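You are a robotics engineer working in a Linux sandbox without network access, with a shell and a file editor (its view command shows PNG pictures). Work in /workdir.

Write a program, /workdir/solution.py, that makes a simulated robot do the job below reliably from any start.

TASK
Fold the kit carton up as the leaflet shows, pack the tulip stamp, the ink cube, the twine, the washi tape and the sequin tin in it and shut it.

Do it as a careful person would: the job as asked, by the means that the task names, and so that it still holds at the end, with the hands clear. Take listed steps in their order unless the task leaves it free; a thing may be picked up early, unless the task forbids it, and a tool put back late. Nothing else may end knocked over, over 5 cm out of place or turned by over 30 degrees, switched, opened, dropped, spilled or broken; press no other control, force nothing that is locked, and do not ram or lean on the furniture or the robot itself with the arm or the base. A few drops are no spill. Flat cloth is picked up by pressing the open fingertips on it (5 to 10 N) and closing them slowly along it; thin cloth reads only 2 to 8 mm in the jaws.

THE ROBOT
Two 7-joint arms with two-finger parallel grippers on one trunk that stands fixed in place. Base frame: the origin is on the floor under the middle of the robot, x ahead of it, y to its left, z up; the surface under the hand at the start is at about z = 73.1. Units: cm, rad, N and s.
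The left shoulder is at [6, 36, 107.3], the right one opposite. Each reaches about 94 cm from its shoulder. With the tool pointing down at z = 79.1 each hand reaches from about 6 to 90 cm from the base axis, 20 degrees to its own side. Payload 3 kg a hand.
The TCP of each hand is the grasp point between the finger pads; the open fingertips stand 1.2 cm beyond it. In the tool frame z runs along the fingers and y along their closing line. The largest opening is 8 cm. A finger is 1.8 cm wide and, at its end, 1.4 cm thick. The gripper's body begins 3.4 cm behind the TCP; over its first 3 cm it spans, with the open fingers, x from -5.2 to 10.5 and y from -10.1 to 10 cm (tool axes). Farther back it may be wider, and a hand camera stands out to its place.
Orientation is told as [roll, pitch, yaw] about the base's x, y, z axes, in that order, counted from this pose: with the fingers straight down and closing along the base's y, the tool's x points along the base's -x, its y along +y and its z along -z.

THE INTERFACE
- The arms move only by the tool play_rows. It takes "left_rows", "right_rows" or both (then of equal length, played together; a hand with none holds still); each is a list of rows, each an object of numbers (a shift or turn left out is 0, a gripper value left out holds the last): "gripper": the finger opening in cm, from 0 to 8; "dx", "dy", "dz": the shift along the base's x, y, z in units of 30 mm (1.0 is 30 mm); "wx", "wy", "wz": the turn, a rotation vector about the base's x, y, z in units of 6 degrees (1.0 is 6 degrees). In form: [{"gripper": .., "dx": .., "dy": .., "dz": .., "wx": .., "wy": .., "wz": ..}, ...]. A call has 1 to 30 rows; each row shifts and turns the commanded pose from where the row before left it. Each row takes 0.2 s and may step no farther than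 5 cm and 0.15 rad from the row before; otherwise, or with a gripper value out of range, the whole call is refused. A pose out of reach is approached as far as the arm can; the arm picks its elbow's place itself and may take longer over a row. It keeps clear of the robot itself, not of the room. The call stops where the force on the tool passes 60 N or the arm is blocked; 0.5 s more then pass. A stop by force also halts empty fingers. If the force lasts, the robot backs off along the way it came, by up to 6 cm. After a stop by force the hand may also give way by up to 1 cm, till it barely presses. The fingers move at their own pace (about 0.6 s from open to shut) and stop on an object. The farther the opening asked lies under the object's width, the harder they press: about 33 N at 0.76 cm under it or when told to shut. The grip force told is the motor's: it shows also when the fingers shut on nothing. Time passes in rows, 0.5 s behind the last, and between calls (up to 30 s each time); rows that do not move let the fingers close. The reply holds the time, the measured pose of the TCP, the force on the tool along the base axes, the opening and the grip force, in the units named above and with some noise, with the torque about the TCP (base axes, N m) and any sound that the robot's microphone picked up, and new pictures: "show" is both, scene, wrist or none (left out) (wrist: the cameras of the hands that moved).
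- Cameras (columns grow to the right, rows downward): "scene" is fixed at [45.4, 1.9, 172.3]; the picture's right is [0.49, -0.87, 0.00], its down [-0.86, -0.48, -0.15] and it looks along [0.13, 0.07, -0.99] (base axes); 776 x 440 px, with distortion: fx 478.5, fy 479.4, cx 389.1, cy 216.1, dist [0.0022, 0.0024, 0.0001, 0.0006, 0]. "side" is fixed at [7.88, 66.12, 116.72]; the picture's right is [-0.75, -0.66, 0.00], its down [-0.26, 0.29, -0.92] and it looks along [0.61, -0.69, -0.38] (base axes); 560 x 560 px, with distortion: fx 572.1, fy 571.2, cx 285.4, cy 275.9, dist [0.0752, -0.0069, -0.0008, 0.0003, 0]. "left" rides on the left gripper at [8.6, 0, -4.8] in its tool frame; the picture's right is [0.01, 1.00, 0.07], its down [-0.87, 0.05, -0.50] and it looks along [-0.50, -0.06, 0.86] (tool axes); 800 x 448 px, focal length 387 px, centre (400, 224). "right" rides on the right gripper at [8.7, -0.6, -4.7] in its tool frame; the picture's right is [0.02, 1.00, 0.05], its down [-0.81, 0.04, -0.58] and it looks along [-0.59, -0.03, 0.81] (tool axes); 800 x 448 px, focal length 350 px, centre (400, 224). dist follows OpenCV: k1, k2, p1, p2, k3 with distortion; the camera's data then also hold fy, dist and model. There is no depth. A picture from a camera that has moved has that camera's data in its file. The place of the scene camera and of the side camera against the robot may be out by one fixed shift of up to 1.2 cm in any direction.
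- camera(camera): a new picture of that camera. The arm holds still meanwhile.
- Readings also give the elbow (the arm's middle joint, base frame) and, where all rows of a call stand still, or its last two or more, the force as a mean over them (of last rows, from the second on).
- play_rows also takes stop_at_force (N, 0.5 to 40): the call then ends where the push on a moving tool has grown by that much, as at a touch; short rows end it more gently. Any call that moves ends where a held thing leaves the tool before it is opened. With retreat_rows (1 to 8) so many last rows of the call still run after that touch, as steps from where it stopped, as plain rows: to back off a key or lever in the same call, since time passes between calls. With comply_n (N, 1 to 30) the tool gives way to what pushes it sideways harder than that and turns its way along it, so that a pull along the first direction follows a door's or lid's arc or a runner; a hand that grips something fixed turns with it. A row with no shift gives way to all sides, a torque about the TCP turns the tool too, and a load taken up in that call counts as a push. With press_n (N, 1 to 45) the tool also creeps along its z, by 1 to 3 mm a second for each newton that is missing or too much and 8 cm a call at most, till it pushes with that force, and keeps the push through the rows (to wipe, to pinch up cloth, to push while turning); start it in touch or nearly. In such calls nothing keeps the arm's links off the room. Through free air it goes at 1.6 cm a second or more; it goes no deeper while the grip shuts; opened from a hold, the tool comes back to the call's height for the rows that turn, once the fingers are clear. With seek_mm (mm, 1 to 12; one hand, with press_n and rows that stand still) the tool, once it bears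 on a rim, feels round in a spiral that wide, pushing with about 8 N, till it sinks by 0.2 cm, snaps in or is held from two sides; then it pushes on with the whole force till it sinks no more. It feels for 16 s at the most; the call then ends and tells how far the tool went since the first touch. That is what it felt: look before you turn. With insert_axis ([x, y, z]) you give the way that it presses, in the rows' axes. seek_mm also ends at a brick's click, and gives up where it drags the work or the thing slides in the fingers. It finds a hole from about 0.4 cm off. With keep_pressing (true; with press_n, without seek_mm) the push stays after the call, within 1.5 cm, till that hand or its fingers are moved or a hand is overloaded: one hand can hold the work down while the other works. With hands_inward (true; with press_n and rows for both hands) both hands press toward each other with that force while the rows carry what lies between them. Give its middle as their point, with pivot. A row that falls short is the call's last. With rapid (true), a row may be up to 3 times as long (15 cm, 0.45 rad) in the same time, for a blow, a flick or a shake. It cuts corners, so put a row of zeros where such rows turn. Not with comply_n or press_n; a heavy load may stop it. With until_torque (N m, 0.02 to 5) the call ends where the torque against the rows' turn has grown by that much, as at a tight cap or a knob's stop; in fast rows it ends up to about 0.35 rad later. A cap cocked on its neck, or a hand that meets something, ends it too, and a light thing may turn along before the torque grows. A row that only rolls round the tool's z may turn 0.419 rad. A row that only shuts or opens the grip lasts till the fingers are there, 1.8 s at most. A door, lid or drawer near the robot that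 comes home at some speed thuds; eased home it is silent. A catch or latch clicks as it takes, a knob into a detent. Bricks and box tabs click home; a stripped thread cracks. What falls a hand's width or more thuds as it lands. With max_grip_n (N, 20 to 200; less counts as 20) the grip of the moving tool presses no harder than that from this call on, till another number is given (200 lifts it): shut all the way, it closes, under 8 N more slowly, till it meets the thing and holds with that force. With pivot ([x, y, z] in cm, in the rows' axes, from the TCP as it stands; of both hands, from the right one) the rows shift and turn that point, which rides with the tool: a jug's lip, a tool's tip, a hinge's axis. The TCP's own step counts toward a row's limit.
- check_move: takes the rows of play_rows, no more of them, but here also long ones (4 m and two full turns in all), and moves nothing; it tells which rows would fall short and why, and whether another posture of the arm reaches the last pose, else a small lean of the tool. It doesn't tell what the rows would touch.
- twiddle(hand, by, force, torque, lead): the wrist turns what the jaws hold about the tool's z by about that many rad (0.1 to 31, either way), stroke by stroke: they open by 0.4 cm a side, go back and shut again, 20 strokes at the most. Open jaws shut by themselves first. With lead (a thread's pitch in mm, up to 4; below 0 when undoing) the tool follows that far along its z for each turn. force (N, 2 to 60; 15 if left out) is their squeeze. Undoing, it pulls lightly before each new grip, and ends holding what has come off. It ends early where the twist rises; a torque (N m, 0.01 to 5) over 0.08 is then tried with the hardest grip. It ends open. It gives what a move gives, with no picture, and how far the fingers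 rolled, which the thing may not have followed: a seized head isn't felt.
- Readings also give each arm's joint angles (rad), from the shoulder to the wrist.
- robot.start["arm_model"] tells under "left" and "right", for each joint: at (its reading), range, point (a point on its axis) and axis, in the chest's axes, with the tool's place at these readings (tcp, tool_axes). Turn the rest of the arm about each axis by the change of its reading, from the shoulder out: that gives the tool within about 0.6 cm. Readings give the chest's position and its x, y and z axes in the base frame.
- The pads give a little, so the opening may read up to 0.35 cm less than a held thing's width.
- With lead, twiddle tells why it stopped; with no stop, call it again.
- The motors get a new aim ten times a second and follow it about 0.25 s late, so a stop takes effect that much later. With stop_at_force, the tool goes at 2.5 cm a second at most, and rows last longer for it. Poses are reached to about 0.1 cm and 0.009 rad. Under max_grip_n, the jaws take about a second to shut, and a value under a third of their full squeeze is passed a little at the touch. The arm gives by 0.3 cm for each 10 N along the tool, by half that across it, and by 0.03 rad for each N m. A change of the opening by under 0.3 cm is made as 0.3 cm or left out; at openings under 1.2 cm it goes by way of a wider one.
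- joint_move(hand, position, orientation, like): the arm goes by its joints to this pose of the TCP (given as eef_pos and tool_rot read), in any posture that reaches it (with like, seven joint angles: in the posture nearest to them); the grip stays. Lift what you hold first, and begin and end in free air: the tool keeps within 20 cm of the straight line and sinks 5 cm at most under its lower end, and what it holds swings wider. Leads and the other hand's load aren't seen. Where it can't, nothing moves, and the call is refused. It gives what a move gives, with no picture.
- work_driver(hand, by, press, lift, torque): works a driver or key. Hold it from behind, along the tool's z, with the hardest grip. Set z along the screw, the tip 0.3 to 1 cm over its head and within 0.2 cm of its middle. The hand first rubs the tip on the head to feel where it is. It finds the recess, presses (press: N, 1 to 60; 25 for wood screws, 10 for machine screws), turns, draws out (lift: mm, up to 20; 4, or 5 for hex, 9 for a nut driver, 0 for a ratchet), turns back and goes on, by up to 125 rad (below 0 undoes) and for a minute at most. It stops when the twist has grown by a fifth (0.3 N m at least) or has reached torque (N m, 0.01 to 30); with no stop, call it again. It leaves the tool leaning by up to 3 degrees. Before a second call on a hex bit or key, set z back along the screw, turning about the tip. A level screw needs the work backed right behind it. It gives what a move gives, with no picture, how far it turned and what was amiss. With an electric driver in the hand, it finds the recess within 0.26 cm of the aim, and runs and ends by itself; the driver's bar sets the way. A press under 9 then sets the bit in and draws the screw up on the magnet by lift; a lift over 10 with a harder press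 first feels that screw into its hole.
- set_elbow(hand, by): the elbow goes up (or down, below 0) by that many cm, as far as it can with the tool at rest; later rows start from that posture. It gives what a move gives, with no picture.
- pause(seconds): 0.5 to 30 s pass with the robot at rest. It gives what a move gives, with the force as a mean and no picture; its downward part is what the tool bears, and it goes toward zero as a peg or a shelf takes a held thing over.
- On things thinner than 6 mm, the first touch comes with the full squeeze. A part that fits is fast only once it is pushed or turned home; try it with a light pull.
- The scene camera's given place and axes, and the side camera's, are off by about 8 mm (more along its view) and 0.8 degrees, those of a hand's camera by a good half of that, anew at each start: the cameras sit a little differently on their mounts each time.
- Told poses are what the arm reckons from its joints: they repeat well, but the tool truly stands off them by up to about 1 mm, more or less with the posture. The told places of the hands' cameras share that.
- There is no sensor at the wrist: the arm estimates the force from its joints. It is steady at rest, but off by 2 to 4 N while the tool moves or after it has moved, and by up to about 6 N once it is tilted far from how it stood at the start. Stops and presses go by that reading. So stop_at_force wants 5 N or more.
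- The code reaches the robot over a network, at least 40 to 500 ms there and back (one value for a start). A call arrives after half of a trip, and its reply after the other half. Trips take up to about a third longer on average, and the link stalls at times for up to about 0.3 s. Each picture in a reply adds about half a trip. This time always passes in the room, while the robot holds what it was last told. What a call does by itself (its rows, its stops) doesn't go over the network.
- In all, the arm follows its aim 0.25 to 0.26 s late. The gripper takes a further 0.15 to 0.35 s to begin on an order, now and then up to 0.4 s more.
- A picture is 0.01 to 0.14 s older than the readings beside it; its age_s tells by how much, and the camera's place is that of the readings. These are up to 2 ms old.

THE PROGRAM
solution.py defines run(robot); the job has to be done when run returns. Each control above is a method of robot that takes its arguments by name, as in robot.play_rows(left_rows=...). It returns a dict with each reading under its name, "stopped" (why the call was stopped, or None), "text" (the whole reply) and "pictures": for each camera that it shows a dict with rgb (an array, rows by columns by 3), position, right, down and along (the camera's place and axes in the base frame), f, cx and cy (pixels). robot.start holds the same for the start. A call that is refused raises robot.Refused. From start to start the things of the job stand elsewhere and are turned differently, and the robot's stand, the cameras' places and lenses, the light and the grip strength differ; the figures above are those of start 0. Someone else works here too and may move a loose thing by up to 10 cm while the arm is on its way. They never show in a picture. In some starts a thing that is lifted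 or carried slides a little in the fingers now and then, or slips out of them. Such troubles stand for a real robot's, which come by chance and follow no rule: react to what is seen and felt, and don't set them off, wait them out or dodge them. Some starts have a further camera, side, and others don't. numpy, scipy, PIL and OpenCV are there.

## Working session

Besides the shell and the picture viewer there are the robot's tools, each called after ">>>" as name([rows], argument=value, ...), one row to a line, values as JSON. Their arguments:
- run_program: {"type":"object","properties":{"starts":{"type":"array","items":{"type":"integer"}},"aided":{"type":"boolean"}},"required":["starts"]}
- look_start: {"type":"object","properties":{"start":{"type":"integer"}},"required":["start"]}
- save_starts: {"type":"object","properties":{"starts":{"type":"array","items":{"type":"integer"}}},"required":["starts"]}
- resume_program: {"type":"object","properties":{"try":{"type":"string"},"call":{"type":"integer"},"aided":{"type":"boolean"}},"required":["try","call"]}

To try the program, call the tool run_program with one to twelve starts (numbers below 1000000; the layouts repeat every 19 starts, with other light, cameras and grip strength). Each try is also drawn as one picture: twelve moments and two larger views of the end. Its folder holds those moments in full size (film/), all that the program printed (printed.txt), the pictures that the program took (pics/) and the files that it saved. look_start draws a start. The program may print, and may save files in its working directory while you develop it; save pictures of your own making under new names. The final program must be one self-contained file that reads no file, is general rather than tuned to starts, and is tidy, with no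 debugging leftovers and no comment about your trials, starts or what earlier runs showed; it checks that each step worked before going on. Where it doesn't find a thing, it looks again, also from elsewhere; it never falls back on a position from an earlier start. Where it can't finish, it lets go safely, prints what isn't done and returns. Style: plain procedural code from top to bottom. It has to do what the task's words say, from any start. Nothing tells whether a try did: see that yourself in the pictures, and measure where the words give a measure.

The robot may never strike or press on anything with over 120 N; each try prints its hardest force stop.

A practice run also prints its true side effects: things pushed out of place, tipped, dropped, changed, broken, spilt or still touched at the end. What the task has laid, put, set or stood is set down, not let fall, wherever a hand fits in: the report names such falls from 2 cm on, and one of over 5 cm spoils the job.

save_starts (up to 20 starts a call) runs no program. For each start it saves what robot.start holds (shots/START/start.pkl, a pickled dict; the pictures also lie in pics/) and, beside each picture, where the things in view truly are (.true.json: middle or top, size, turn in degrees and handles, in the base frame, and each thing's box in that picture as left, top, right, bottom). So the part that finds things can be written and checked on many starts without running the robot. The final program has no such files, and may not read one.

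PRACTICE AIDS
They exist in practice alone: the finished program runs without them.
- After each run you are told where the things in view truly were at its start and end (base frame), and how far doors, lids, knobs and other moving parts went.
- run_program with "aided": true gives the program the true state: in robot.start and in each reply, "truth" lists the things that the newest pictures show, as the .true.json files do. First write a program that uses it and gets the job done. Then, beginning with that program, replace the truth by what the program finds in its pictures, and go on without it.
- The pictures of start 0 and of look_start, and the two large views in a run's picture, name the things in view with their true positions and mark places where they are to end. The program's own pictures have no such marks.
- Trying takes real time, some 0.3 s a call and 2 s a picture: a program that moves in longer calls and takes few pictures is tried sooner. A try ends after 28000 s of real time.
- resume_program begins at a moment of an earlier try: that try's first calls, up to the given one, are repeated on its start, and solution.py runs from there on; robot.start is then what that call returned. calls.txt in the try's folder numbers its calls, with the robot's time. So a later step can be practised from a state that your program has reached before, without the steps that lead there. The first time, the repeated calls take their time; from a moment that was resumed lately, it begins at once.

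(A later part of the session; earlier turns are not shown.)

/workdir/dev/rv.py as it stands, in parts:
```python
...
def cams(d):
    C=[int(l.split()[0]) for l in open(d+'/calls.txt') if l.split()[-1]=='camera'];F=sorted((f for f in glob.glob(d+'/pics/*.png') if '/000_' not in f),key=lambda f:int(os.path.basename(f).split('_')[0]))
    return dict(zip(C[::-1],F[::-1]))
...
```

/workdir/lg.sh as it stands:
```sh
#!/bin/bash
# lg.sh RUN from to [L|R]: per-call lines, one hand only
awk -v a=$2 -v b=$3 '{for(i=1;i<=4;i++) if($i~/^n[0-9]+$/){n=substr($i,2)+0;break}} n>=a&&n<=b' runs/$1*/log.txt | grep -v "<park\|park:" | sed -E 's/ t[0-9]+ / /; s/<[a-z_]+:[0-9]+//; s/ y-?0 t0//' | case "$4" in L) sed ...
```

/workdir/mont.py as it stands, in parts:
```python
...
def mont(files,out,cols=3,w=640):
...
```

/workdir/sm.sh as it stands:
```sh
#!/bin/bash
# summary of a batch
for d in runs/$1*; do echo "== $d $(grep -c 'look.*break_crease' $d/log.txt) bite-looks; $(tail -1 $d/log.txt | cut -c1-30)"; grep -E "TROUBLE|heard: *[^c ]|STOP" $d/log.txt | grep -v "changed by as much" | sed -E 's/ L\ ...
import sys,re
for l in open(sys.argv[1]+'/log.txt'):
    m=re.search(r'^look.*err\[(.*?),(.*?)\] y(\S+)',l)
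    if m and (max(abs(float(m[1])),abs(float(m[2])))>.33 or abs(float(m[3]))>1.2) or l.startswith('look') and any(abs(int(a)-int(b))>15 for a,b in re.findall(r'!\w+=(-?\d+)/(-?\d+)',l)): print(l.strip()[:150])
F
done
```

>>> run_program(starts=[86,90,91,93,94,97], aided=true)

```text
start 86: the program ran to its end; ended at 1843 s after 676 calls; force stops 0; side effects: none; picture: runs/064_start86/film.png
truly, at the start (base frame, cm): kit carton middle [62.2, -15.5, 73.9], turned 2.0 degrees; tulip stamp middle [81.2, 10.5, 74.8], turned -124.0 degrees; kit carton inside top [62.2, -15.3, 74.1], turned 2.0 degrees; ink cube middle [89.6, 18.3, 74.7], turned 170.0 degrees; twine middle [80.8, -23.4, 74.8], turned -123.0 degrees; washi tape middle [83.3, -18.3, 74.6], turned -99.0 degrees; sequin tin middle [79.3, 17.9, 74.6], turned -111.0 degrees; model window wall middle [62.4, -42.5, 80.0], turned 9.0 degrees; model clock wall middle [66.5, -47.2, 80.0], turned 9.0 degrees; model tulip middle [53.3, -49.3, 77.3], turned -81.0 degrees; kit carton left front ear middle [51.9, -27.1, 73.9], turned to -0.0 degrees (shut 90.0, open 0.0); kit carton inner wall middle [62.8, -32.5, 73.9], turned to -0.0 degrees (shut 90.0, open 0.0); kit carton wall top middle [62.7, -29.6, 73.9], turned to -0.0 degrees (shut 90.0, open 0.0); kit carton front wall middle [62.6, -26.7, 73.9], turned to -0.0 degrees (shut 90.0, open 0.0); wall rack middle [60.4, -45.3, 75.1], turned -81.0 degrees; kit carton left side middle [51.5, -15.9, 73.9], turned to -0.0 degrees (shut 90.0, open 0.0)
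truly, at the end (base frame, cm): kit carton middle [58.7, -8.2, 73.9], turned 0.0 degrees; tulip stamp middle [54.4, -7.8, 75.1], turned 179.0 degrees; kit carton inside top [58.7, -8.0, 74.1], turned 0.0 degrees; ink cube middle [58.8, -7.7, 75.0], turned 180.0 degrees; twine middle [63.1, -7.7, 75.1], turned -138.0 degrees; washi tape middle [58.8, -12.7, 74.9], turned -40.0 degrees; sequin tin middle [58.7, -2.9, 74.9], turned 159.0 degrees; model tulip middle [53.3, -49.3, 77.3], turned -81.0 degrees; model desk top middle [48.8, -59.9, 74.3], turned -86.0 degrees; model window wall middle [62.4, -42.5, 80.0], turned 9.0 degrees; model drawer unit middle [60.8, -58.1, 76.7], turned -53.0 degrees; model clock wall middle [66.5, -47.2, 80.0], turned 9.0 degrees; model book chest middle [44.3, -73.1, 75.3], turned -143.0 degrees; wall rack middle [60.4, -45.3, 75.1], turned -81.0 degrees; model drawer unit middle [71.7, -58.1, 76.7], turned -69.0 degrees
truly, parts that move: kit carton left front ear turns from 90 (shut) to 0 (open) degrees: -0 at the start, -59.3 to 153.9 on the way, 89.6 at the end; kit carton inner wall turns from 90 (shut) to 0 (open) degrees: -0 at the start, -0 to 109.3 on the way, 91.1 at the end; kit carton wall top turns from 90 (shut) to 0 (open) degrees: -0 at the start, -0 to 95.3 on the way, 88.1 at the end; kit carton front wall turns from 90 (shut) to 0 (open) degrees: -0 at the start, -0 to 91 on the way, 89.4 at the end; kit carton left side turns from 90 (shut) to 0 (open) degrees: -0 at the start, -0 to 154.9 on the way, 90 at the end; kit carton lid turns from 90 (shut) to 0 (open) degrees: 0 at the start, -2.9 to 91.7 on the way, 91.7 at the end; kit carton left lid wing turns from 90 (shut) to 0 (open) degrees: 0 at the start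, 0 to 161.9 on the way, 96.4 at the end; kit carton back wall turns from 90 (shut) to 0 (open) degrees: -0 at the start, -0.5 to 90.5 on the way, 87.5 at the end
pack: stopped in row 10 (left hand): the held thing left the tool; the commanded pose is now the measured one
pack: the tulip stamp was not gripped
The carton is folded, packed and shut.

start 90: the program ran to its end; ended at 712 s after 172 calls; force stops 0; side effects: none; picture: runs/064_start90/film.png
truly, at the start (base frame, cm): kit carton middle [56.4, -1.9, 72.9], turned -24.0 degrees; tulip stamp middle [71.8, -24.0, 73.8], turned -68.0 degrees; kit carton inside top [56.4, -1.7, 73.1], turned -24.0 degrees; ink cube middle [75.3, 19.5, 74.0], turned -163.0 degrees; twine middle [82.5, 30.5, 73.8], turned 109.0 degrees; washi tape middle [73.6, 7.7, 74.0], turned -146.0 degrees; sequin tin middle [79.5, -4.3, 73.6], turned -112.0 degrees; kit carton left lid wing middle [56.7, 22.4, 72.9], turned to 0.0 degrees (shut 90.0, open 0.0); kit carton lid flap middle [69.6, 27.4, 72.9], turned to 0.0 degrees (shut 90.0, open 0.0); kit carton lid middle [65.4, 18.1, 72.9], turned to 0.0 degrees (shut 90.0, open 0.0); model window wall middle [70.3, -32.4, 79.2], turned -9.0 degrees; kit carton left back ear middle [51.2, 12.7, 72.9], turned to 0.0 degrees (shut 90.0, open 0.0); model tulip middle [59.2, -36.1, 76.4], turned -99.0 degrees; kit carton back wall middle [61.0, 8.4, 72.9], turned to -0.0 degrees (shut 90.0, open 0.0); model clock wall middle [72.8, -38.3, 79.2], turned -9.0 degrees; kit carton right front ear middle [61.5, -16.5, 72.9], turned to 0.0 degrees (shut 90.0, open 0.0)
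truly, at the end (base frame, cm): kit carton middle [56.4, -1.9, 72.9], turned -24.0 degrees; tulip stamp middle [71.8, -24.0, 73.8], turned -68.0 degrees; kit carton inside top [56.4, -1.7, 73.1], turned -24.0 degrees; ink cube middle [45.5, 44.4, 73.7], turned -150.0 degrees; twine middle [82.5, 30.5, 73.8], turned 109.0 degrees; washi tape middle [44.0, 67.5, 73.7], turned -146.0 degrees; sequin tin middle [79.5, -4.3, 73.6], turned -112.0 degrees; model desk top middle [54.7, -53.9, 73.3], turned -101.0 degrees; model tulip middle [59.2, -36.1, 76.4], turned -99.0 degrees; model drawer unit middle [66.3, -51.4, 75.8], turned -127.0 degrees; model book chest middle [57.9, -72.6, 74.4], turned -129.0 degrees; model clock wall middle [72.8, -38.3, 79.2], turned -9.0 degrees
truly, parts that move: kit carton left lid wing turns from 90 (shut) to 0 (open) degrees: 0 at the start, 0 to 0 on the way, 0 at the end; kit carton lid flap turns from 90 (shut) to 0 (open) degrees: 0 at the start, 0 to 0 on the way, 0 at the end; kit carton lid turns from 90 (shut) to 0 (open) degrees: 0 at the start, 0 to 0 on the way, 0 at the end; kit carton left back ear turns from 90 (shut) to 0 (open) degrees: 0 at the start, 0 to 0 on the way, 0 at the end; kit carton back wall turns from 90 (shut) to 0 (open) degrees: -0 at the start, -0 to -0 on the way, -0 at the end; kit carton right front ear turns from 90 (shut) to 0 (open) degrees: 0 at the start, 0 to 0 on the way, 0 at the end; kit carton wall top turns from 90 (shut) to 0 (open) degrees: -0 at the start, -0 to -0 on the way, -0 at the end; kit carton inner wall turns from 90 (shut) to 0 (open) degrees: -0 at the start, -0 to -0 on the way, -0 at the end
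lay_out: not found: washi tape
lay_out: not found: washi tape
lay_out: not found: washi tape
lay_out: not found: washi tape

start 91: the program ran to its end; ended at 1965 s after 705 calls; force stops 0; side effects: none; picture: runs/064_start91/film.png
truly, at the start (base frame, cm): kit carton middle [60.9, -8.4, 73.0], turned -10.0 degrees; tulip stamp middle [73.7, 23.8, 74.1], turned 10.0 degrees; kit carton inside top [60.9, -8.3, 73.1], turned -10.0 degrees; ink cube middle [72.1, 16.2, 74.1], turned 84.0 degrees; twine middle [75.7, -20.3, 73.8], turned -6.0 degrees; washi tape middle [80.2, 3.7, 73.7], turned -167.0 degrees; sequin tin middle [80.4, -3.1, 73.8], turned 9.0 degrees; kit carton front wall middle [58.9, -19.5, 73.0], turned to -0.0 degrees (shut 90.0, open 0.0); kit carton wall top middle [58.4, -22.3, 73.0], turned to 0.0 degrees (shut 90.0, open 0.0); kit carton left front ear middle [48.4, -17.6, 73.0], turned to -0.0 degrees (shut 90.0, open 0.0); kit carton inner wall middle [57.9, -25.1, 73.0], turned to 0.0 degrees (shut 90.0, open 0.0); model window wall middle [67.0, -34.5, 79.1], turned -4.0 degrees; kit carton left side middle [50.4, -6.5, 73.0], turned to -0.0 degrees (shut 90.0, open 0.0); kit carton right front ear middle [69.5, -21.4, 73.0], turned to 0.0 degrees (shut 90.0, open 0.0); model tulip middle [56.4, -39.0, 76.4], turned -94.0 degrees; kit carton right side middle [71.5, -10.3, 73.0], turned to 0.0 degrees (shut 90.0, open 0.0)
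truly, at the end (base frame, cm): kit carton middle [53.3, -5.8, 73.0], turned -1.0 degrees; tulip stamp middle [49.0, -5.6, 74.1], turned -1.0 degrees; kit carton inside top [53.3, -5.6, 73.1], turned -1.0 degrees; ink cube middle [53.7, -5.7, 74.1], turned 90.0 degrees; twine middle [57.8, -5.6, 74.1], turned -22.0 degrees; washi tape middle [53.4, -10.4, 74.0], turned -121.0 degrees; sequin tin middle [53.5, -0.6, 74.1], turned 113.0 degrees; model tulip middle [56.4, -39.0, 76.4], turned -94.0 degrees; model desk top middle [53.3, -53.1, 73.3], turned -102.0 degrees; model drawer unit middle [62.3, -46.9, 75.9], turned -66.0 degrees; model book chest middle [52.2, -74.3, 74.4], turned -101.0 degrees; model window wall middle [67.0, -34.5, 79.1], turned -4.0 degrees; model clock wall middle [70.0, -40.1, 79.1], turned -4.0 degrees; wall rack middle [64.4, -36.7, 74.2], turned -94.0 degrees; model drawer unit middle [71.0, -50.6, 75.9], turned -73.0 degrees; model floor middle [67.0, -66.8, 73.7], turned -89.0 degrees
truly, parts that move: kit carton front wall turns from 90 (shut) to 0 (open) degrees: -0 at the start, -0 to 90.9 on the way, 89.4 at the end; kit carton wall top turns from 90 (shut) to 0 (open) degrees: 0 at the start, 0 to 89.1 on the way, 89.1 at the end; kit carton left front ear turns from 90 (shut) to 0 (open) degrees: -0 at the start, -63.3 to 152.8 on the way, 89.6 at the end; kit carton inner wall turns from 90 (shut) to 0 (open) degrees: 0 at the start, 0 to 110.9 on the way, 90.1 at the end; kit carton left side turns from 90 (shut) to 0 (open) degrees: -0 at the start, -0 to 156.1 on the way, 89.2 at the end; kit carton right front ear turns from 90 (shut) to 0 (open) degrees: 0 at the start, -55.2 to 150.8 on the way, 89.6 at the end; kit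 carton right side turns from 90 (shut) to 0 (open) degrees: 0 at the start, 0 to 153.7 on the way, 89.2 at the end; kit carton left back ear turns from 90 (shut) to 0 (open) degrees: 0 at the start, -63.2 to 151 on the way, 89.4 at the end
lay_out: the washi tape was not gripped
The carton is folded, packed and shut.

start 93: the program ran to its end; ended at 1758 s after 686 calls; force stops 0; side effects: none; picture: runs/064_start93/film.png
truly, at the start (base frame, cm): kit carton middle [59.1, -3.4, 73.7], turned 37.0 degrees; tulip stamp middle [83.1, 6.8, 74.6], turned 166.0 degrees; kit carton inside top [59.0, -3.3, 73.9], turned 37.0 degrees; ink cube middle [80.4, -4.9, 74.6], turned 170.0 degrees; twine middle [74.9, 26.5, 74.6], turned -70.0 degrees; washi tape middle [81.8, -14.4, 74.4], turned -175.0 degrees; sequin tin middle [77.0, 19.8, 74.5], turned -107.0 degrees; kit carton right lid wing middle [53.4, 20.2, 73.7], turned to 0.0 degrees (shut 90.0, open 0.0); kit carton left front ear middle [57.3, -18.8, 73.7], turned to -0.0 degrees (shut 90.0, open 0.0); kit carton right back ear middle [60.9, 12.0, 73.7], turned to 0.0 degrees (shut 90.0, open 0.0); kit carton left side middle [50.5, -9.8, 73.7], turned to 0.0 degrees (shut 90.0, open 0.0); kit carton lid flap middle [39.8, 22.3, 73.7], turned to 0.0 degrees (shut 90.0, open 0.0); kit carton lid middle [45.9, 14.1, 73.7], turned to -0.0 degrees (shut 90.0, open 0.0); kit carton front wall middle [65.8, -12.4, 73.7], turned to -0.0 degrees (shut 90.0, open 0.0); kit carton wall top middle [67.6, -14.7, 73.7], turned to -0.0 degrees (shut 90.0, open 0.0); kit carton inner wall middle [69.3, -17.0, 73.7], turned to -0.0 degrees (shut 90.0, open 0.0)
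truly, at the end (base frame, cm): kit carton middle [55.3, -7.2, 73.7], turned -1.0 degrees; tulip stamp middle [50.9, -6.9, 74.9], turned 180.0 degrees; kit carton inside top [55.3, -7.0, 73.9], turned -1.0 degrees; ink cube middle [55.4, -6.9, 74.9], turned 178.0 degrees; twine middle [59.8, -6.8, 74.9], turned -56.0 degrees; washi tape middle [55.2, -11.7, 74.7], turned -115.0 degrees; sequin tin middle [55.2, -1.8, 74.8], turned 147.0 degrees; model desk top middle [46.6, -61.8, 74.1], turned -79.0 degrees; model drawer unit middle [57.8, -50.2, 76.5], turned -63.0 degrees; model tulip middle [62.3, -43.4, 77.1], turned -102.0 degrees; model book chest middle [53.2, -70.8, 75.2], turned -132.0 degrees; model window wall middle [73.0, -40.3, 79.7], turned -12.0 degrees; model clock wall middle [75.2, -46.0, 79.7], turned -12.0 degrees; wall rack middle [70.2, -42.1, 74.9], turned -102.0 degrees
truly, parts that move: kit carton right lid wing turns from 90 (shut) to 0 (open) degrees: 0 at the start, 0 to 160.5 on the way, 91.9 at the end; kit carton left front ear turns from 90 (shut) to 0 (open) degrees: -0 at the start, -57.5 to 151.9 on the way, 89.6 at the end; kit carton right back ear turns from 90 (shut) to 0 (open) degrees: 0 at the start, -56.4 to 150.5 on the way, 89.5 at the end; kit carton left side turns from 90 (shut) to 0 (open) degrees: 0 at the start, 0 to 154.4 on the way, 90.1 at the end; kit carton lid flap turns from 90 (shut) to 0 (open) degrees: 0 at the start, 0 to 99.9 on the way, 87.7 at the end; kit carton lid turns from 90 (shut) to 0 (open) degrees: -0 at the start, -2.6 to 91.9 on the way, 91.9 at the end; kit carton front wall turns from 90 (shut) to 0 (open) degrees: -0 at the start, -0 to 90.7 on the way, 89.4 at the end; kit carton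 wall top turns from 90 (shut) to 0 (open) degrees: -0 at the start, -0 to 97.4 on the way, 89.5 at the end
pack: the sequin tin was not gripped
The carton is folded, packed and shut.

start 94: the program ran to its end; ended at 1901 s after 705 calls; force stops 0; side effects: none; picture: runs/064_start94/film.png
truly, at the start (base frame, cm): kit carton middle [48.1, 4.8, 72.8], turned -5.0 degrees; tulip stamp middle [65.4, 16.1, 73.7], turned 58.0 degrees; kit carton inside top [48.1, 5.0, 73.0], turned -5.0 degrees; ink cube middle [67.5, 8.2, 73.6], turned -33.0 degrees; twine middle [70.2, -3.6, 73.7], turned -40.0 degrees; washi tape middle [63.4, -19.6, 73.6], turned -125.0 degrees; sequin tin middle [73.9, 14.5, 73.6], turned 107.0 degrees; kit carton right lid wing middle [59.8, 26.1, 72.8], turned to 0.0 degrees (shut 90.0, open 0.0); kit carton lid middle [50.1, 26.7, 72.8], turned to 0.1 degrees (shut 90.0, open 0.0); kit carton lid flap middle [51.0, 36.9, 72.8], turned to -0.0 degrees (shut 90.0, open 0.0); kit carton right back ear middle [59.8, 15.0, 72.8], turned to -0.0 degrees (shut 90.0, open 0.0); model clock wall middle [57.6, -34.4, 79.0], turned 48.0 degrees; kit carton back wall middle [49.1, 16.0, 72.8], turned to -0.1 degrees (shut 90.0, open 0.0); model window wall middle [51.3, -33.3, 79.0], turned 48.0 degrees; kit carton right front ear middle [57.7, -7.3, 72.8], turned to 0.0 degrees (shut 90.0, open 0.0); kit carton left lid wing middle [40.5, 27.9, 72.8], turned to 0.0 degrees (shut 90.0, open 0.0)
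truly, at the end (base frame, cm): kit carton middle [52.3, -5.8, 72.8], turned 0.0 degrees; tulip stamp middle [47.9, -5.5, 74.0], turned -1.0 degrees; kit carton inside top [52.3, -5.6, 73.0], turned 0.0 degrees; ink cube middle [52.5, -5.3, 73.9], turned -2.0 degrees; twine middle [56.7, -5.4, 74.0], turned -56.0 degrees; washi tape middle [52.1, -10.1, 73.9], turned -80.0 degrees; sequin tin middle [52.3, -0.5, 73.9], turned 47.0 degrees; model tulip middle [48.4, -44.5, 76.3], turned -42.0 degrees; model drawer unit middle [51.5, -52.5, 75.6], turned -67.0 degrees; model desk top middle [37.5, -53.5, 73.2], turned -121.0 degrees; model window wall middle [51.9, -33.9, 79.0], turned 48.0 degrees; model clock wall middle [57.6, -34.4, 79.0], turned 48.0 degrees; model book chest middle [38.5, -70.1, 74.3], turned -82.0 degrees; model drawer unit middle [59.4, -45.3, 75.6], turned -85.0 degrees; wall rack middle [51.5, -36.7, 74.0], turned -42.0 degrees; model floor middle [56.3, -70.9, 73.5], turned -80.0 degrees
truly, parts that move: kit carton right lid wing turns from 90 (shut) to 0 (open) degrees: 0 at the start, 0 to 160.6 on the way, 95.2 at the end; kit carton lid turns from 90 (shut) to 0 (open) degrees: 0.1 at the start, -3.2 to 91.7 on the way, 91.7 at the end; kit carton lid flap turns from 90 (shut) to 0 (open) degrees: -0 at the start, -0 to 102.5 on the way, 87.9 at the end; kit carton right back ear turns from 90 (shut) to 0 (open) degrees: -0 at the start, -63.4 to 153.6 on the way, 89.4 at the end; kit carton back wall turns from 90 (shut) to 0 (open) degrees: -0.1 at the start, -1.3 to 90.5 on the way, 87.5 at the end; kit carton right front ear turns from 90 (shut) to 0 (open) degrees: 0 at the start, -62.9 to 149.6 on the way, 89.6 at the end; kit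 carton left lid wing turns from 90 (shut) to 0 (open) degrees: 0 at the start, 0 to 162 on the way, 96 at the end; kit carton inner wall turns from 90 (shut) to 0 (open) degrees: 0 at the start, 0 to 111.5 on the way, 90.3 at the end
lay_out: the twine was not gripped
The carton is folded, packed and shut.

start 97: the program ran to its end; ended at 1740 s after 653 calls; force stops 0; side effects: none; picture: runs/064_start97/film.png
truly, at the start (base frame, cm): kit carton middle [51.3, -2.3, 73.1], turned -19.0 degrees; tulip stamp middle [73.4, 17.1, 74.1], turned -160.0 degrees; kit carton inside top [51.4, -2.1, 73.3], turned -19.0 degrees; ink cube middle [67.3, -32.7, 73.9], turned 95.0 degrees; twine middle [71.8, 8.2, 73.9], turned -176.0 degrees; washi tape middle [74.2, -10.6, 73.8], turned 41.0 degrees; sequin tin middle [83.4, 19.0, 73.8], turned -121.0 degrees; kit carton right front ear middle [57.7, -16.5, 73.1], turned to -0.0 degrees (shut 90.0, open 0.0); kit carton right side middle [61.4, -5.9, 73.1], turned to 0.0 degrees (shut 90.0, open 0.0); kit carton wall top middle [46.6, -15.6, 73.1], turned to 0.0 degrees (shut 90.0, open 0.0); kit carton front wall middle [47.6, -12.9, 73.1], turned to -0.0 degrees (shut 90.0, open 0.0); kit carton inner wall middle [45.7, -18.3, 73.1], turned to 0.0 degrees (shut 90.0, open 0.0); model window wall middle [64.5, -45.6, 79.1], turned 9.0 degrees; kit carton lid flap middle [62.0, 28.0, 73.1], turned to 0.0 degrees (shut 90.0, open 0.0); kit carton lid middle [58.6, 18.4, 73.1], turned to 0.0 degrees (shut 90.0, open 0.0); kit carton left lid wing middle [49.6, 21.9, 73.1], turned to 0.0 degrees (shut 90.0, open 0.0)
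truly, at the end (base frame, cm): kit carton middle [52.0, -8.3, 73.1], turned 0.0 degrees; tulip stamp middle [47.4, -8.0, 74.3], turned -90.0 degrees; kit carton inside top [52.0, -8.1, 73.3], turned 0.0 degrees; ink cube middle [52.4, -8.1, 74.2], turned 180.0 degrees; twine middle [56.6, -8.0, 74.2], turned -87.0 degrees; washi tape middle [52.0, -12.8, 74.1], turned 132.0 degrees; sequin tin middle [52.1, -3.1, 74.1], turned -166.0 degrees; model tulip middle [55.5, -52.2, 76.5], turned -81.0 degrees; model desk top middle [42.3, -67.1, 73.5], turned -81.0 degrees; model drawer unit middle [56.9, -63.3, 76.2], turned -49.0 degrees; model window wall middle [64.5, -45.6, 79.1], turned 9.0 degrees; model clock wall middle [68.6, -50.2, 79.1], turned 9.0 degrees; wall rack middle [62.6, -48.2, 74.2], turned -81.0 degrees; model book chest middle [47.0, -79.3, 74.6], turned -94.0 degrees; dispenser rod middle [71.1, 55.3, 75.1], turned -36.0 degrees; model drawer unit middle [69.5, -61.3, 76.2], turned -80.0 degrees
truly, parts that move: kit carton right front ear turns from 90 (shut) to 0 (open) degrees: -0 at the start, -60.6 to 152.2 on the way, 89.6 at the end; kit carton right side turns from 90 (shut) to 0 (open) degrees: 0 at the start, 0 to 155.3 on the way, 90.5 at the end; kit carton wall top turns from 90 (shut) to 0 (open) degrees: 0 at the start, 0 to 98.2 on the way, 89.3 at the end; kit carton front wall turns from 90 (shut) to 0 (open) degrees: -0 at the start, -0 to 90.6 on the way, 89.4 at the end; kit carton inner wall turns from 90 (shut) to 0 (open) degrees: 0 at the start, 0 to 109.2 on the way, 89.9 at the end; kit carton lid flap turns from 90 (shut) to 0 (open) degrees: 0 at the start, 0 to 100.5 on the way, 88.3 at the end; kit carton lid turns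 from 90 (shut) to 0 (open) degrees: 0 at the start, -3 to 91.2 on the way, 91.2 at the end; kit carton left lid wing turns from 90 (shut) to 0 (open) degrees: 0 at the start, 0 to 163.1 on the way, 96.7 at the end
The carton is folded, packed and shut.
```

```bash
cd /workdir && ./sm.sh 064; grep -c "mode\[\|wall\[\|cart\[" runs/064*/log.txt
```

```text
== runs/064_start86 12 bite-looks; END 677 1842.8
  n477 t1302 travel:531<set_down:758 heard: thud
TROUBLE n477 stopped in row 10 (left hand): the held thing left the tool; the commanded pose is now the measured one
TROUBLE n507 the tulip stamp was not gripped
== runs/064_start90 0 bite-looks; TROUBLE n173 not found: washi 
TROUBLE n101 not found: washi tape
TROUBLE n125 not found: washi tape
TROUBLE n149 not found: washi tape
TROUBLE n173 not found: washi tape
== runs/064_start91 12 bite-looks; END 706 1964.6
TROUBLE n87 the washi tape was not gripped
look n664 is_shut seen180 err[0.08,-0.07] y-0.2 bac=-9 lid=82 fw=104 !fla=88/59
== runs/064_start93 13 bite-looks; END 687 1758.3
TROUBLE n603 the sequin tin was not gripped
look n124 break_crease seen100 err[0.06,-0.37] y0.6 ns=7
look n645 is_shut seen149 err[0.10,-0.19] y0.1 bac=85 lid=88 !fla=88/58
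== runs/064_start94 12 bite-looks; END 706 1901.3
TROUBLE n85 the twine was not gripped
  n342 t951 lock_front:1165 STOP:row 4 (right hand): the held thing left the tool; the commanded pose is now the measured 
  n343 t953 lock_front:1165 STOP:row 4 (right hand): the held thing left the tool; the commanded pose is now the measured 
look n663 is_shut seen121 err[-0.04,0.03] y-0.8 bac=89 lid=88 !fla=88/58
== runs/064_start97 12 bite-looks; END 654 1740.0
look n611 is_shut seen147 err[0.05,-0.03] y0.1 bac=-10 lid=77 !fla=88/59
runs/064_start86/log.txt:0
runs/064_start90/log.txt:0
runs/064_start91/log.txt:0
runs/064_start93/log.txt:0
runs/064_start94/log.txt:1
runs/064_start97/log.txt:0
```

```bash
cd /workdir && ./lg.sh 064_start90 40 80 L | grep -v "release\|lift" | cut -c1-150; grep "mode\[" runs/064_start94/log.txt | cut -c1-200;  ./lg.sh 064_start86 474 510 L | grep -v "release\|lift" | cut -c1-150; grep -c "lock_front:.*g0.9" runs/064*/log.txt; grep "heard: *click" runs/064*/log.txt | sed -E 's/L\[.*R\[/R[/' | cut -c1-200; python3 - <<'F'
exec(open('/workdir/dev/rv.py').read().split("if __name__")[0])
d='/workdir/runs/064_start90';C=cams(d);ks=[k for k in sorted(C) if 76<k<101];print([(k,C[k][-9:]) for k in ks])
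mont([cv2.imread(C[k]) for k in ks if 'right' not in C[k]][:6],'/workdir/v/o.png',2,700)
F
```

```text
STEP 1 lay_out n41 at 56.33,-1.80,335.38,72.79
look n43 keep_track seen139 err[-0.08,0.09] y-0.3
  n44 travel:531 L[8.43,27.19,13.95] F[-0,0,0] g8.0 C[0.1,-0.1,0.1]
found n45 ink cube left yaw15 lean0 wash:0.66/0.59 ink :0.87/0.00 twin:0.92/0.05 sequ:0.67/13.65
  n46 travel:531 L[8.54,27.12,5.97] F[-1,0,0] g6.01 C[0.1,-0.1,0.1]
  n47 pick_up:732 L[8.56,27.19,2.03] F[1,0,2] g6.01 C[0.1,-0.1,0.1]
  n48 pick_up:734 L[8.56,27.19,2.04] F[1,0,2] g3.55 C[0.1,-0.1,0.1]
  n50 travel:531 L[-28.92,37.68,8.26] F[-0,0,2] g3.55 C[0.1,-0.1,0.1] ink [45.5,44.4,7.4]t0
  n51 set_down:759 L[-28.86,37.65,2.83] F[0,1,2] g3.55 C[0.1,-0.1,0.1] ink [45.5,44.4,1.9]t0
  n52 set_down:762 L[-28.84,37.67,1.74] F[1,2,2] g3.55 C[0.1,-0.1,0.1] ink [45.5,44.4,0.9]t0 STOP:row 11 (left hand): the force on the tool changed by
look n61 keep_track seen139 err[-0.07,0.09] y-0.3
  n62 travel:531 L[11.77,15.73,14.01] F[-0,0,1] g8.0 C[0.1,-0.1,0.1]
found n63 washi tape left yaw-30 lean0 wash:0.84/0.14 sequ:0.63/1.13
  n64 travel:531 L[11.60,15.77,5.97] F[1,-0,0] g7.2 C[0.1,-0.1,0.1]
  n65 pick_up:732 L[11.66,15.78,2.08] F[2,1,2] g7.2 C[0.1,-0.1,0.1]
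  n66 pick_up:734 L[11.67,15.71,2.08] F[1,1,2] g4.68 C[0.1,-0.1,0.1]
  n68 travel:531 L[-39.86,58.03,8.21] F[-0,1,-0] g4.68 C[0.1,-0.1,0.1] wash[44.0,67.5,7.3]t0
  n69 set_down:759 L[-39.83,58.05,2.85] F[1,-1,2] g4.68 C[0.1,-0.1,0.1] wash[44.0,67.5,2.0]t0
  n70 set_down:762 L[-39.87,58.07,1.76] F[-0,-0,3] g4.68 C[0.1,-0.1,0.1] wash[44.0,67.5,0.9]t0 STOP:row 11 (left hand): the force on the tool changed 
look n80 keep_track seen143 err[-0.07,0.09] y-0.3
found n80 ['washi tape'] left yaw0 lean0
  n673 t1820 shut:1334 L[0.02,41.44,9.95] F[1,-2,1] g7.99 R[-0.07,-11.90,4.23] F[1,0,2] g7.99 C[0.1,-0.0,0.1] y0 t0 mode[51.9,-33.9,6.3]t9
  n474 pick_up:734 L[30.64,26.12,1.81] F[1,-1,-3] g3.57 C[-2.3,-3.9,2.1] y-4 t13
  n476 travel:531 L[-2.71,-5.33,16.03] F[3,2,-1] g3.57 C[-2.1,-3.9,0.2] y-2 t0 ink [55.7,-13.2,15.2]t0
  n477 travel:531 L[-9.39,-19.38,16.01] F[0,1,1] g1.83 C[-2.1,-3.9,0.2] y-2 t0 ink [50.0,-27.1,1.0]t180 STOP:row 10 (left hand): the held thing left t
TROUBLE n477 stopped in row 10 (left hand): the held thing left the tool; the commanded pose is now the measured one
  n478 dwell:432 L[-9.37,-19.38,16.03] F[1,1,1] g0.0 C[-2.1,-3.9,0.2] y-2 t0
  n479 let_go:1379 L[-9.37,-19.38,16.02] F[1,1,1] g7.98 C[-2.1,-3.9,0.2] y-2 t0
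STEP 11 pack n482 at 58.71,-7.87,0.17,73.73
look n484 keep_track seen217 err[0.04,0.11] y-0.1 bac=31
  n485 travel:531 L[-18.90,63.09,32.27] F[1,-1,-1] g7.98 C[-0.0,-0.1,0.2]
found n486 ink cube right yaw-30 lean0 ink :0.77/0.10
  n487 travel:531 L[-18.91,63.10,32.28] F[2,-1,-1] g7.98 C[-0.0,-0.1,0.2]
  n488 pick_up:732 L[-18.91,63.10,32.28] F[2,-1,-1] g7.98 C[-0.0,-0.1,0.2]
  n489 pick_up:734 L[-18.91,63.10,32.28] F[2,-1,-1] g7.98 C[-0.0,-0.1,0.2]
  n491 travel:531 L[-18.92,63.08,32.28] F[2,0,-0] g7.98 C[-0.0,-0.1,0.2] ink [56.7,-11.3,7.6]t180
  n492 set_down:759 L[-18.92,63.08,32.27] F[2,-0,-0] g7.98 C[-0.0,-0.1,0.2] ink [56.7,-11.3,2.2]t180
  n493 set_down:762 L[-18.93,63.08,32.27] F[2,0,-1] g7.98 C[0.1,-0.1,0.2] ink [56.8,-11.3,1.3]t180 STOP:row 10 (right hand): the force on the tool cha
look n502 keep_track seen219 err[0.02,0.14] y0.0
  n503 travel:531 L[21.80,23.97,13.83] F[-0,-1,-2] g7.98 C[-0.0,-0.1,0.2]
found n504 tulip stamp left yaw-30 lean10 tuli:0.85/0.05 sequ:0.95/0.35
  n505 travel:531 L[23.72,23.10,5.98] F[1,1,-1] g5.96 C[-0.0,-0.1,0.2] tuli[75.5,18.0,1.1]t0
  n506 pick_up:732 L[23.65,23.12,2.10] F[1,0,-2] g5.96 C[-0.0,-0.1,0.2]
  n507 pick_up:734 L[23.72,23.10,2.05] F[1,1,-2] g0.0 C[-0.0,-0.1,0.2]
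TROUBLE n507 the tulip stamp was not gripped
  n508 dwell:432 L[23.72,23.10,2.05] F[1,1,-2] g0.0 C[-0.0,-0.1,0.2]
  n509 let_go:1379 L[23.72,23.11,2.05] F[1,1,-2] g8.0 C[-0.0,-0.1,0.2]
runs/064_start86/log.txt:2
runs/064_start90/log.txt:0
runs/064_start91/log.txt:3
runs/064_start93/log.txt:3
runs/064_start94/log.txt:3
runs/064_start97/log.txt:3
runs/064_start86/log.txt:  n265 t726 lock_front:1167 R[0.11,-8.30,2.14] F[-7,-5,30] g0.94 C[-0.0,0.0,0.3] y-0 t0 top=81 inn=99 tab[-8.06,0.19]heard: click, click
runs/064_start91/log.txt:  n334 t950 lock_front:1168 R[0.18,-8.41,2.07] F[-4,9,18] g1.25 C[-0.1,-0.0,0.3] y-0 t1 top=81 inn=98 bac=-2 lid=2 tab[-7.95,0.20]heard: click, click
runs/064_start93/log.txt:  n298 t761 lock_front:1168 R[0.31,-8.45,2.10] F[-5,5,21] g1.24 C[0.5,0.0,0.2] y-0 t0 top=94 inn=87 tab[-8.07,0.05]heard: click, click
runs/064_start94/log.txt:  n346 t960 lock_front:1167 R[0.03,-8.40,2.48] F[-9,-8,45] g0.95 C[0.3,-0.1,0.1] y0 t0 top=80 inn=100 tab[-8.07,0.20]heard: click, click
runs/064_start97/log.txt:  n300 t821 lock_front:1167 R[0.01,-8.48,2.01] F[-3,2,24] g0.94 C[0.1,-0.1,0.1] y-0 t0 top=81 inn=99 tab[-8.06,0.19]heard: click, click
[(78, '_left.png'), (79, 'scene.png'), (81, '_left.png'), (84, 'right.png'), (86, 'scene.png'), (88, '_left.png'), (91, 'right.png'), (93, 'scene.png'), (95, '_left.png'), (98, 'right.png'), (100, 'scene.png')]
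```

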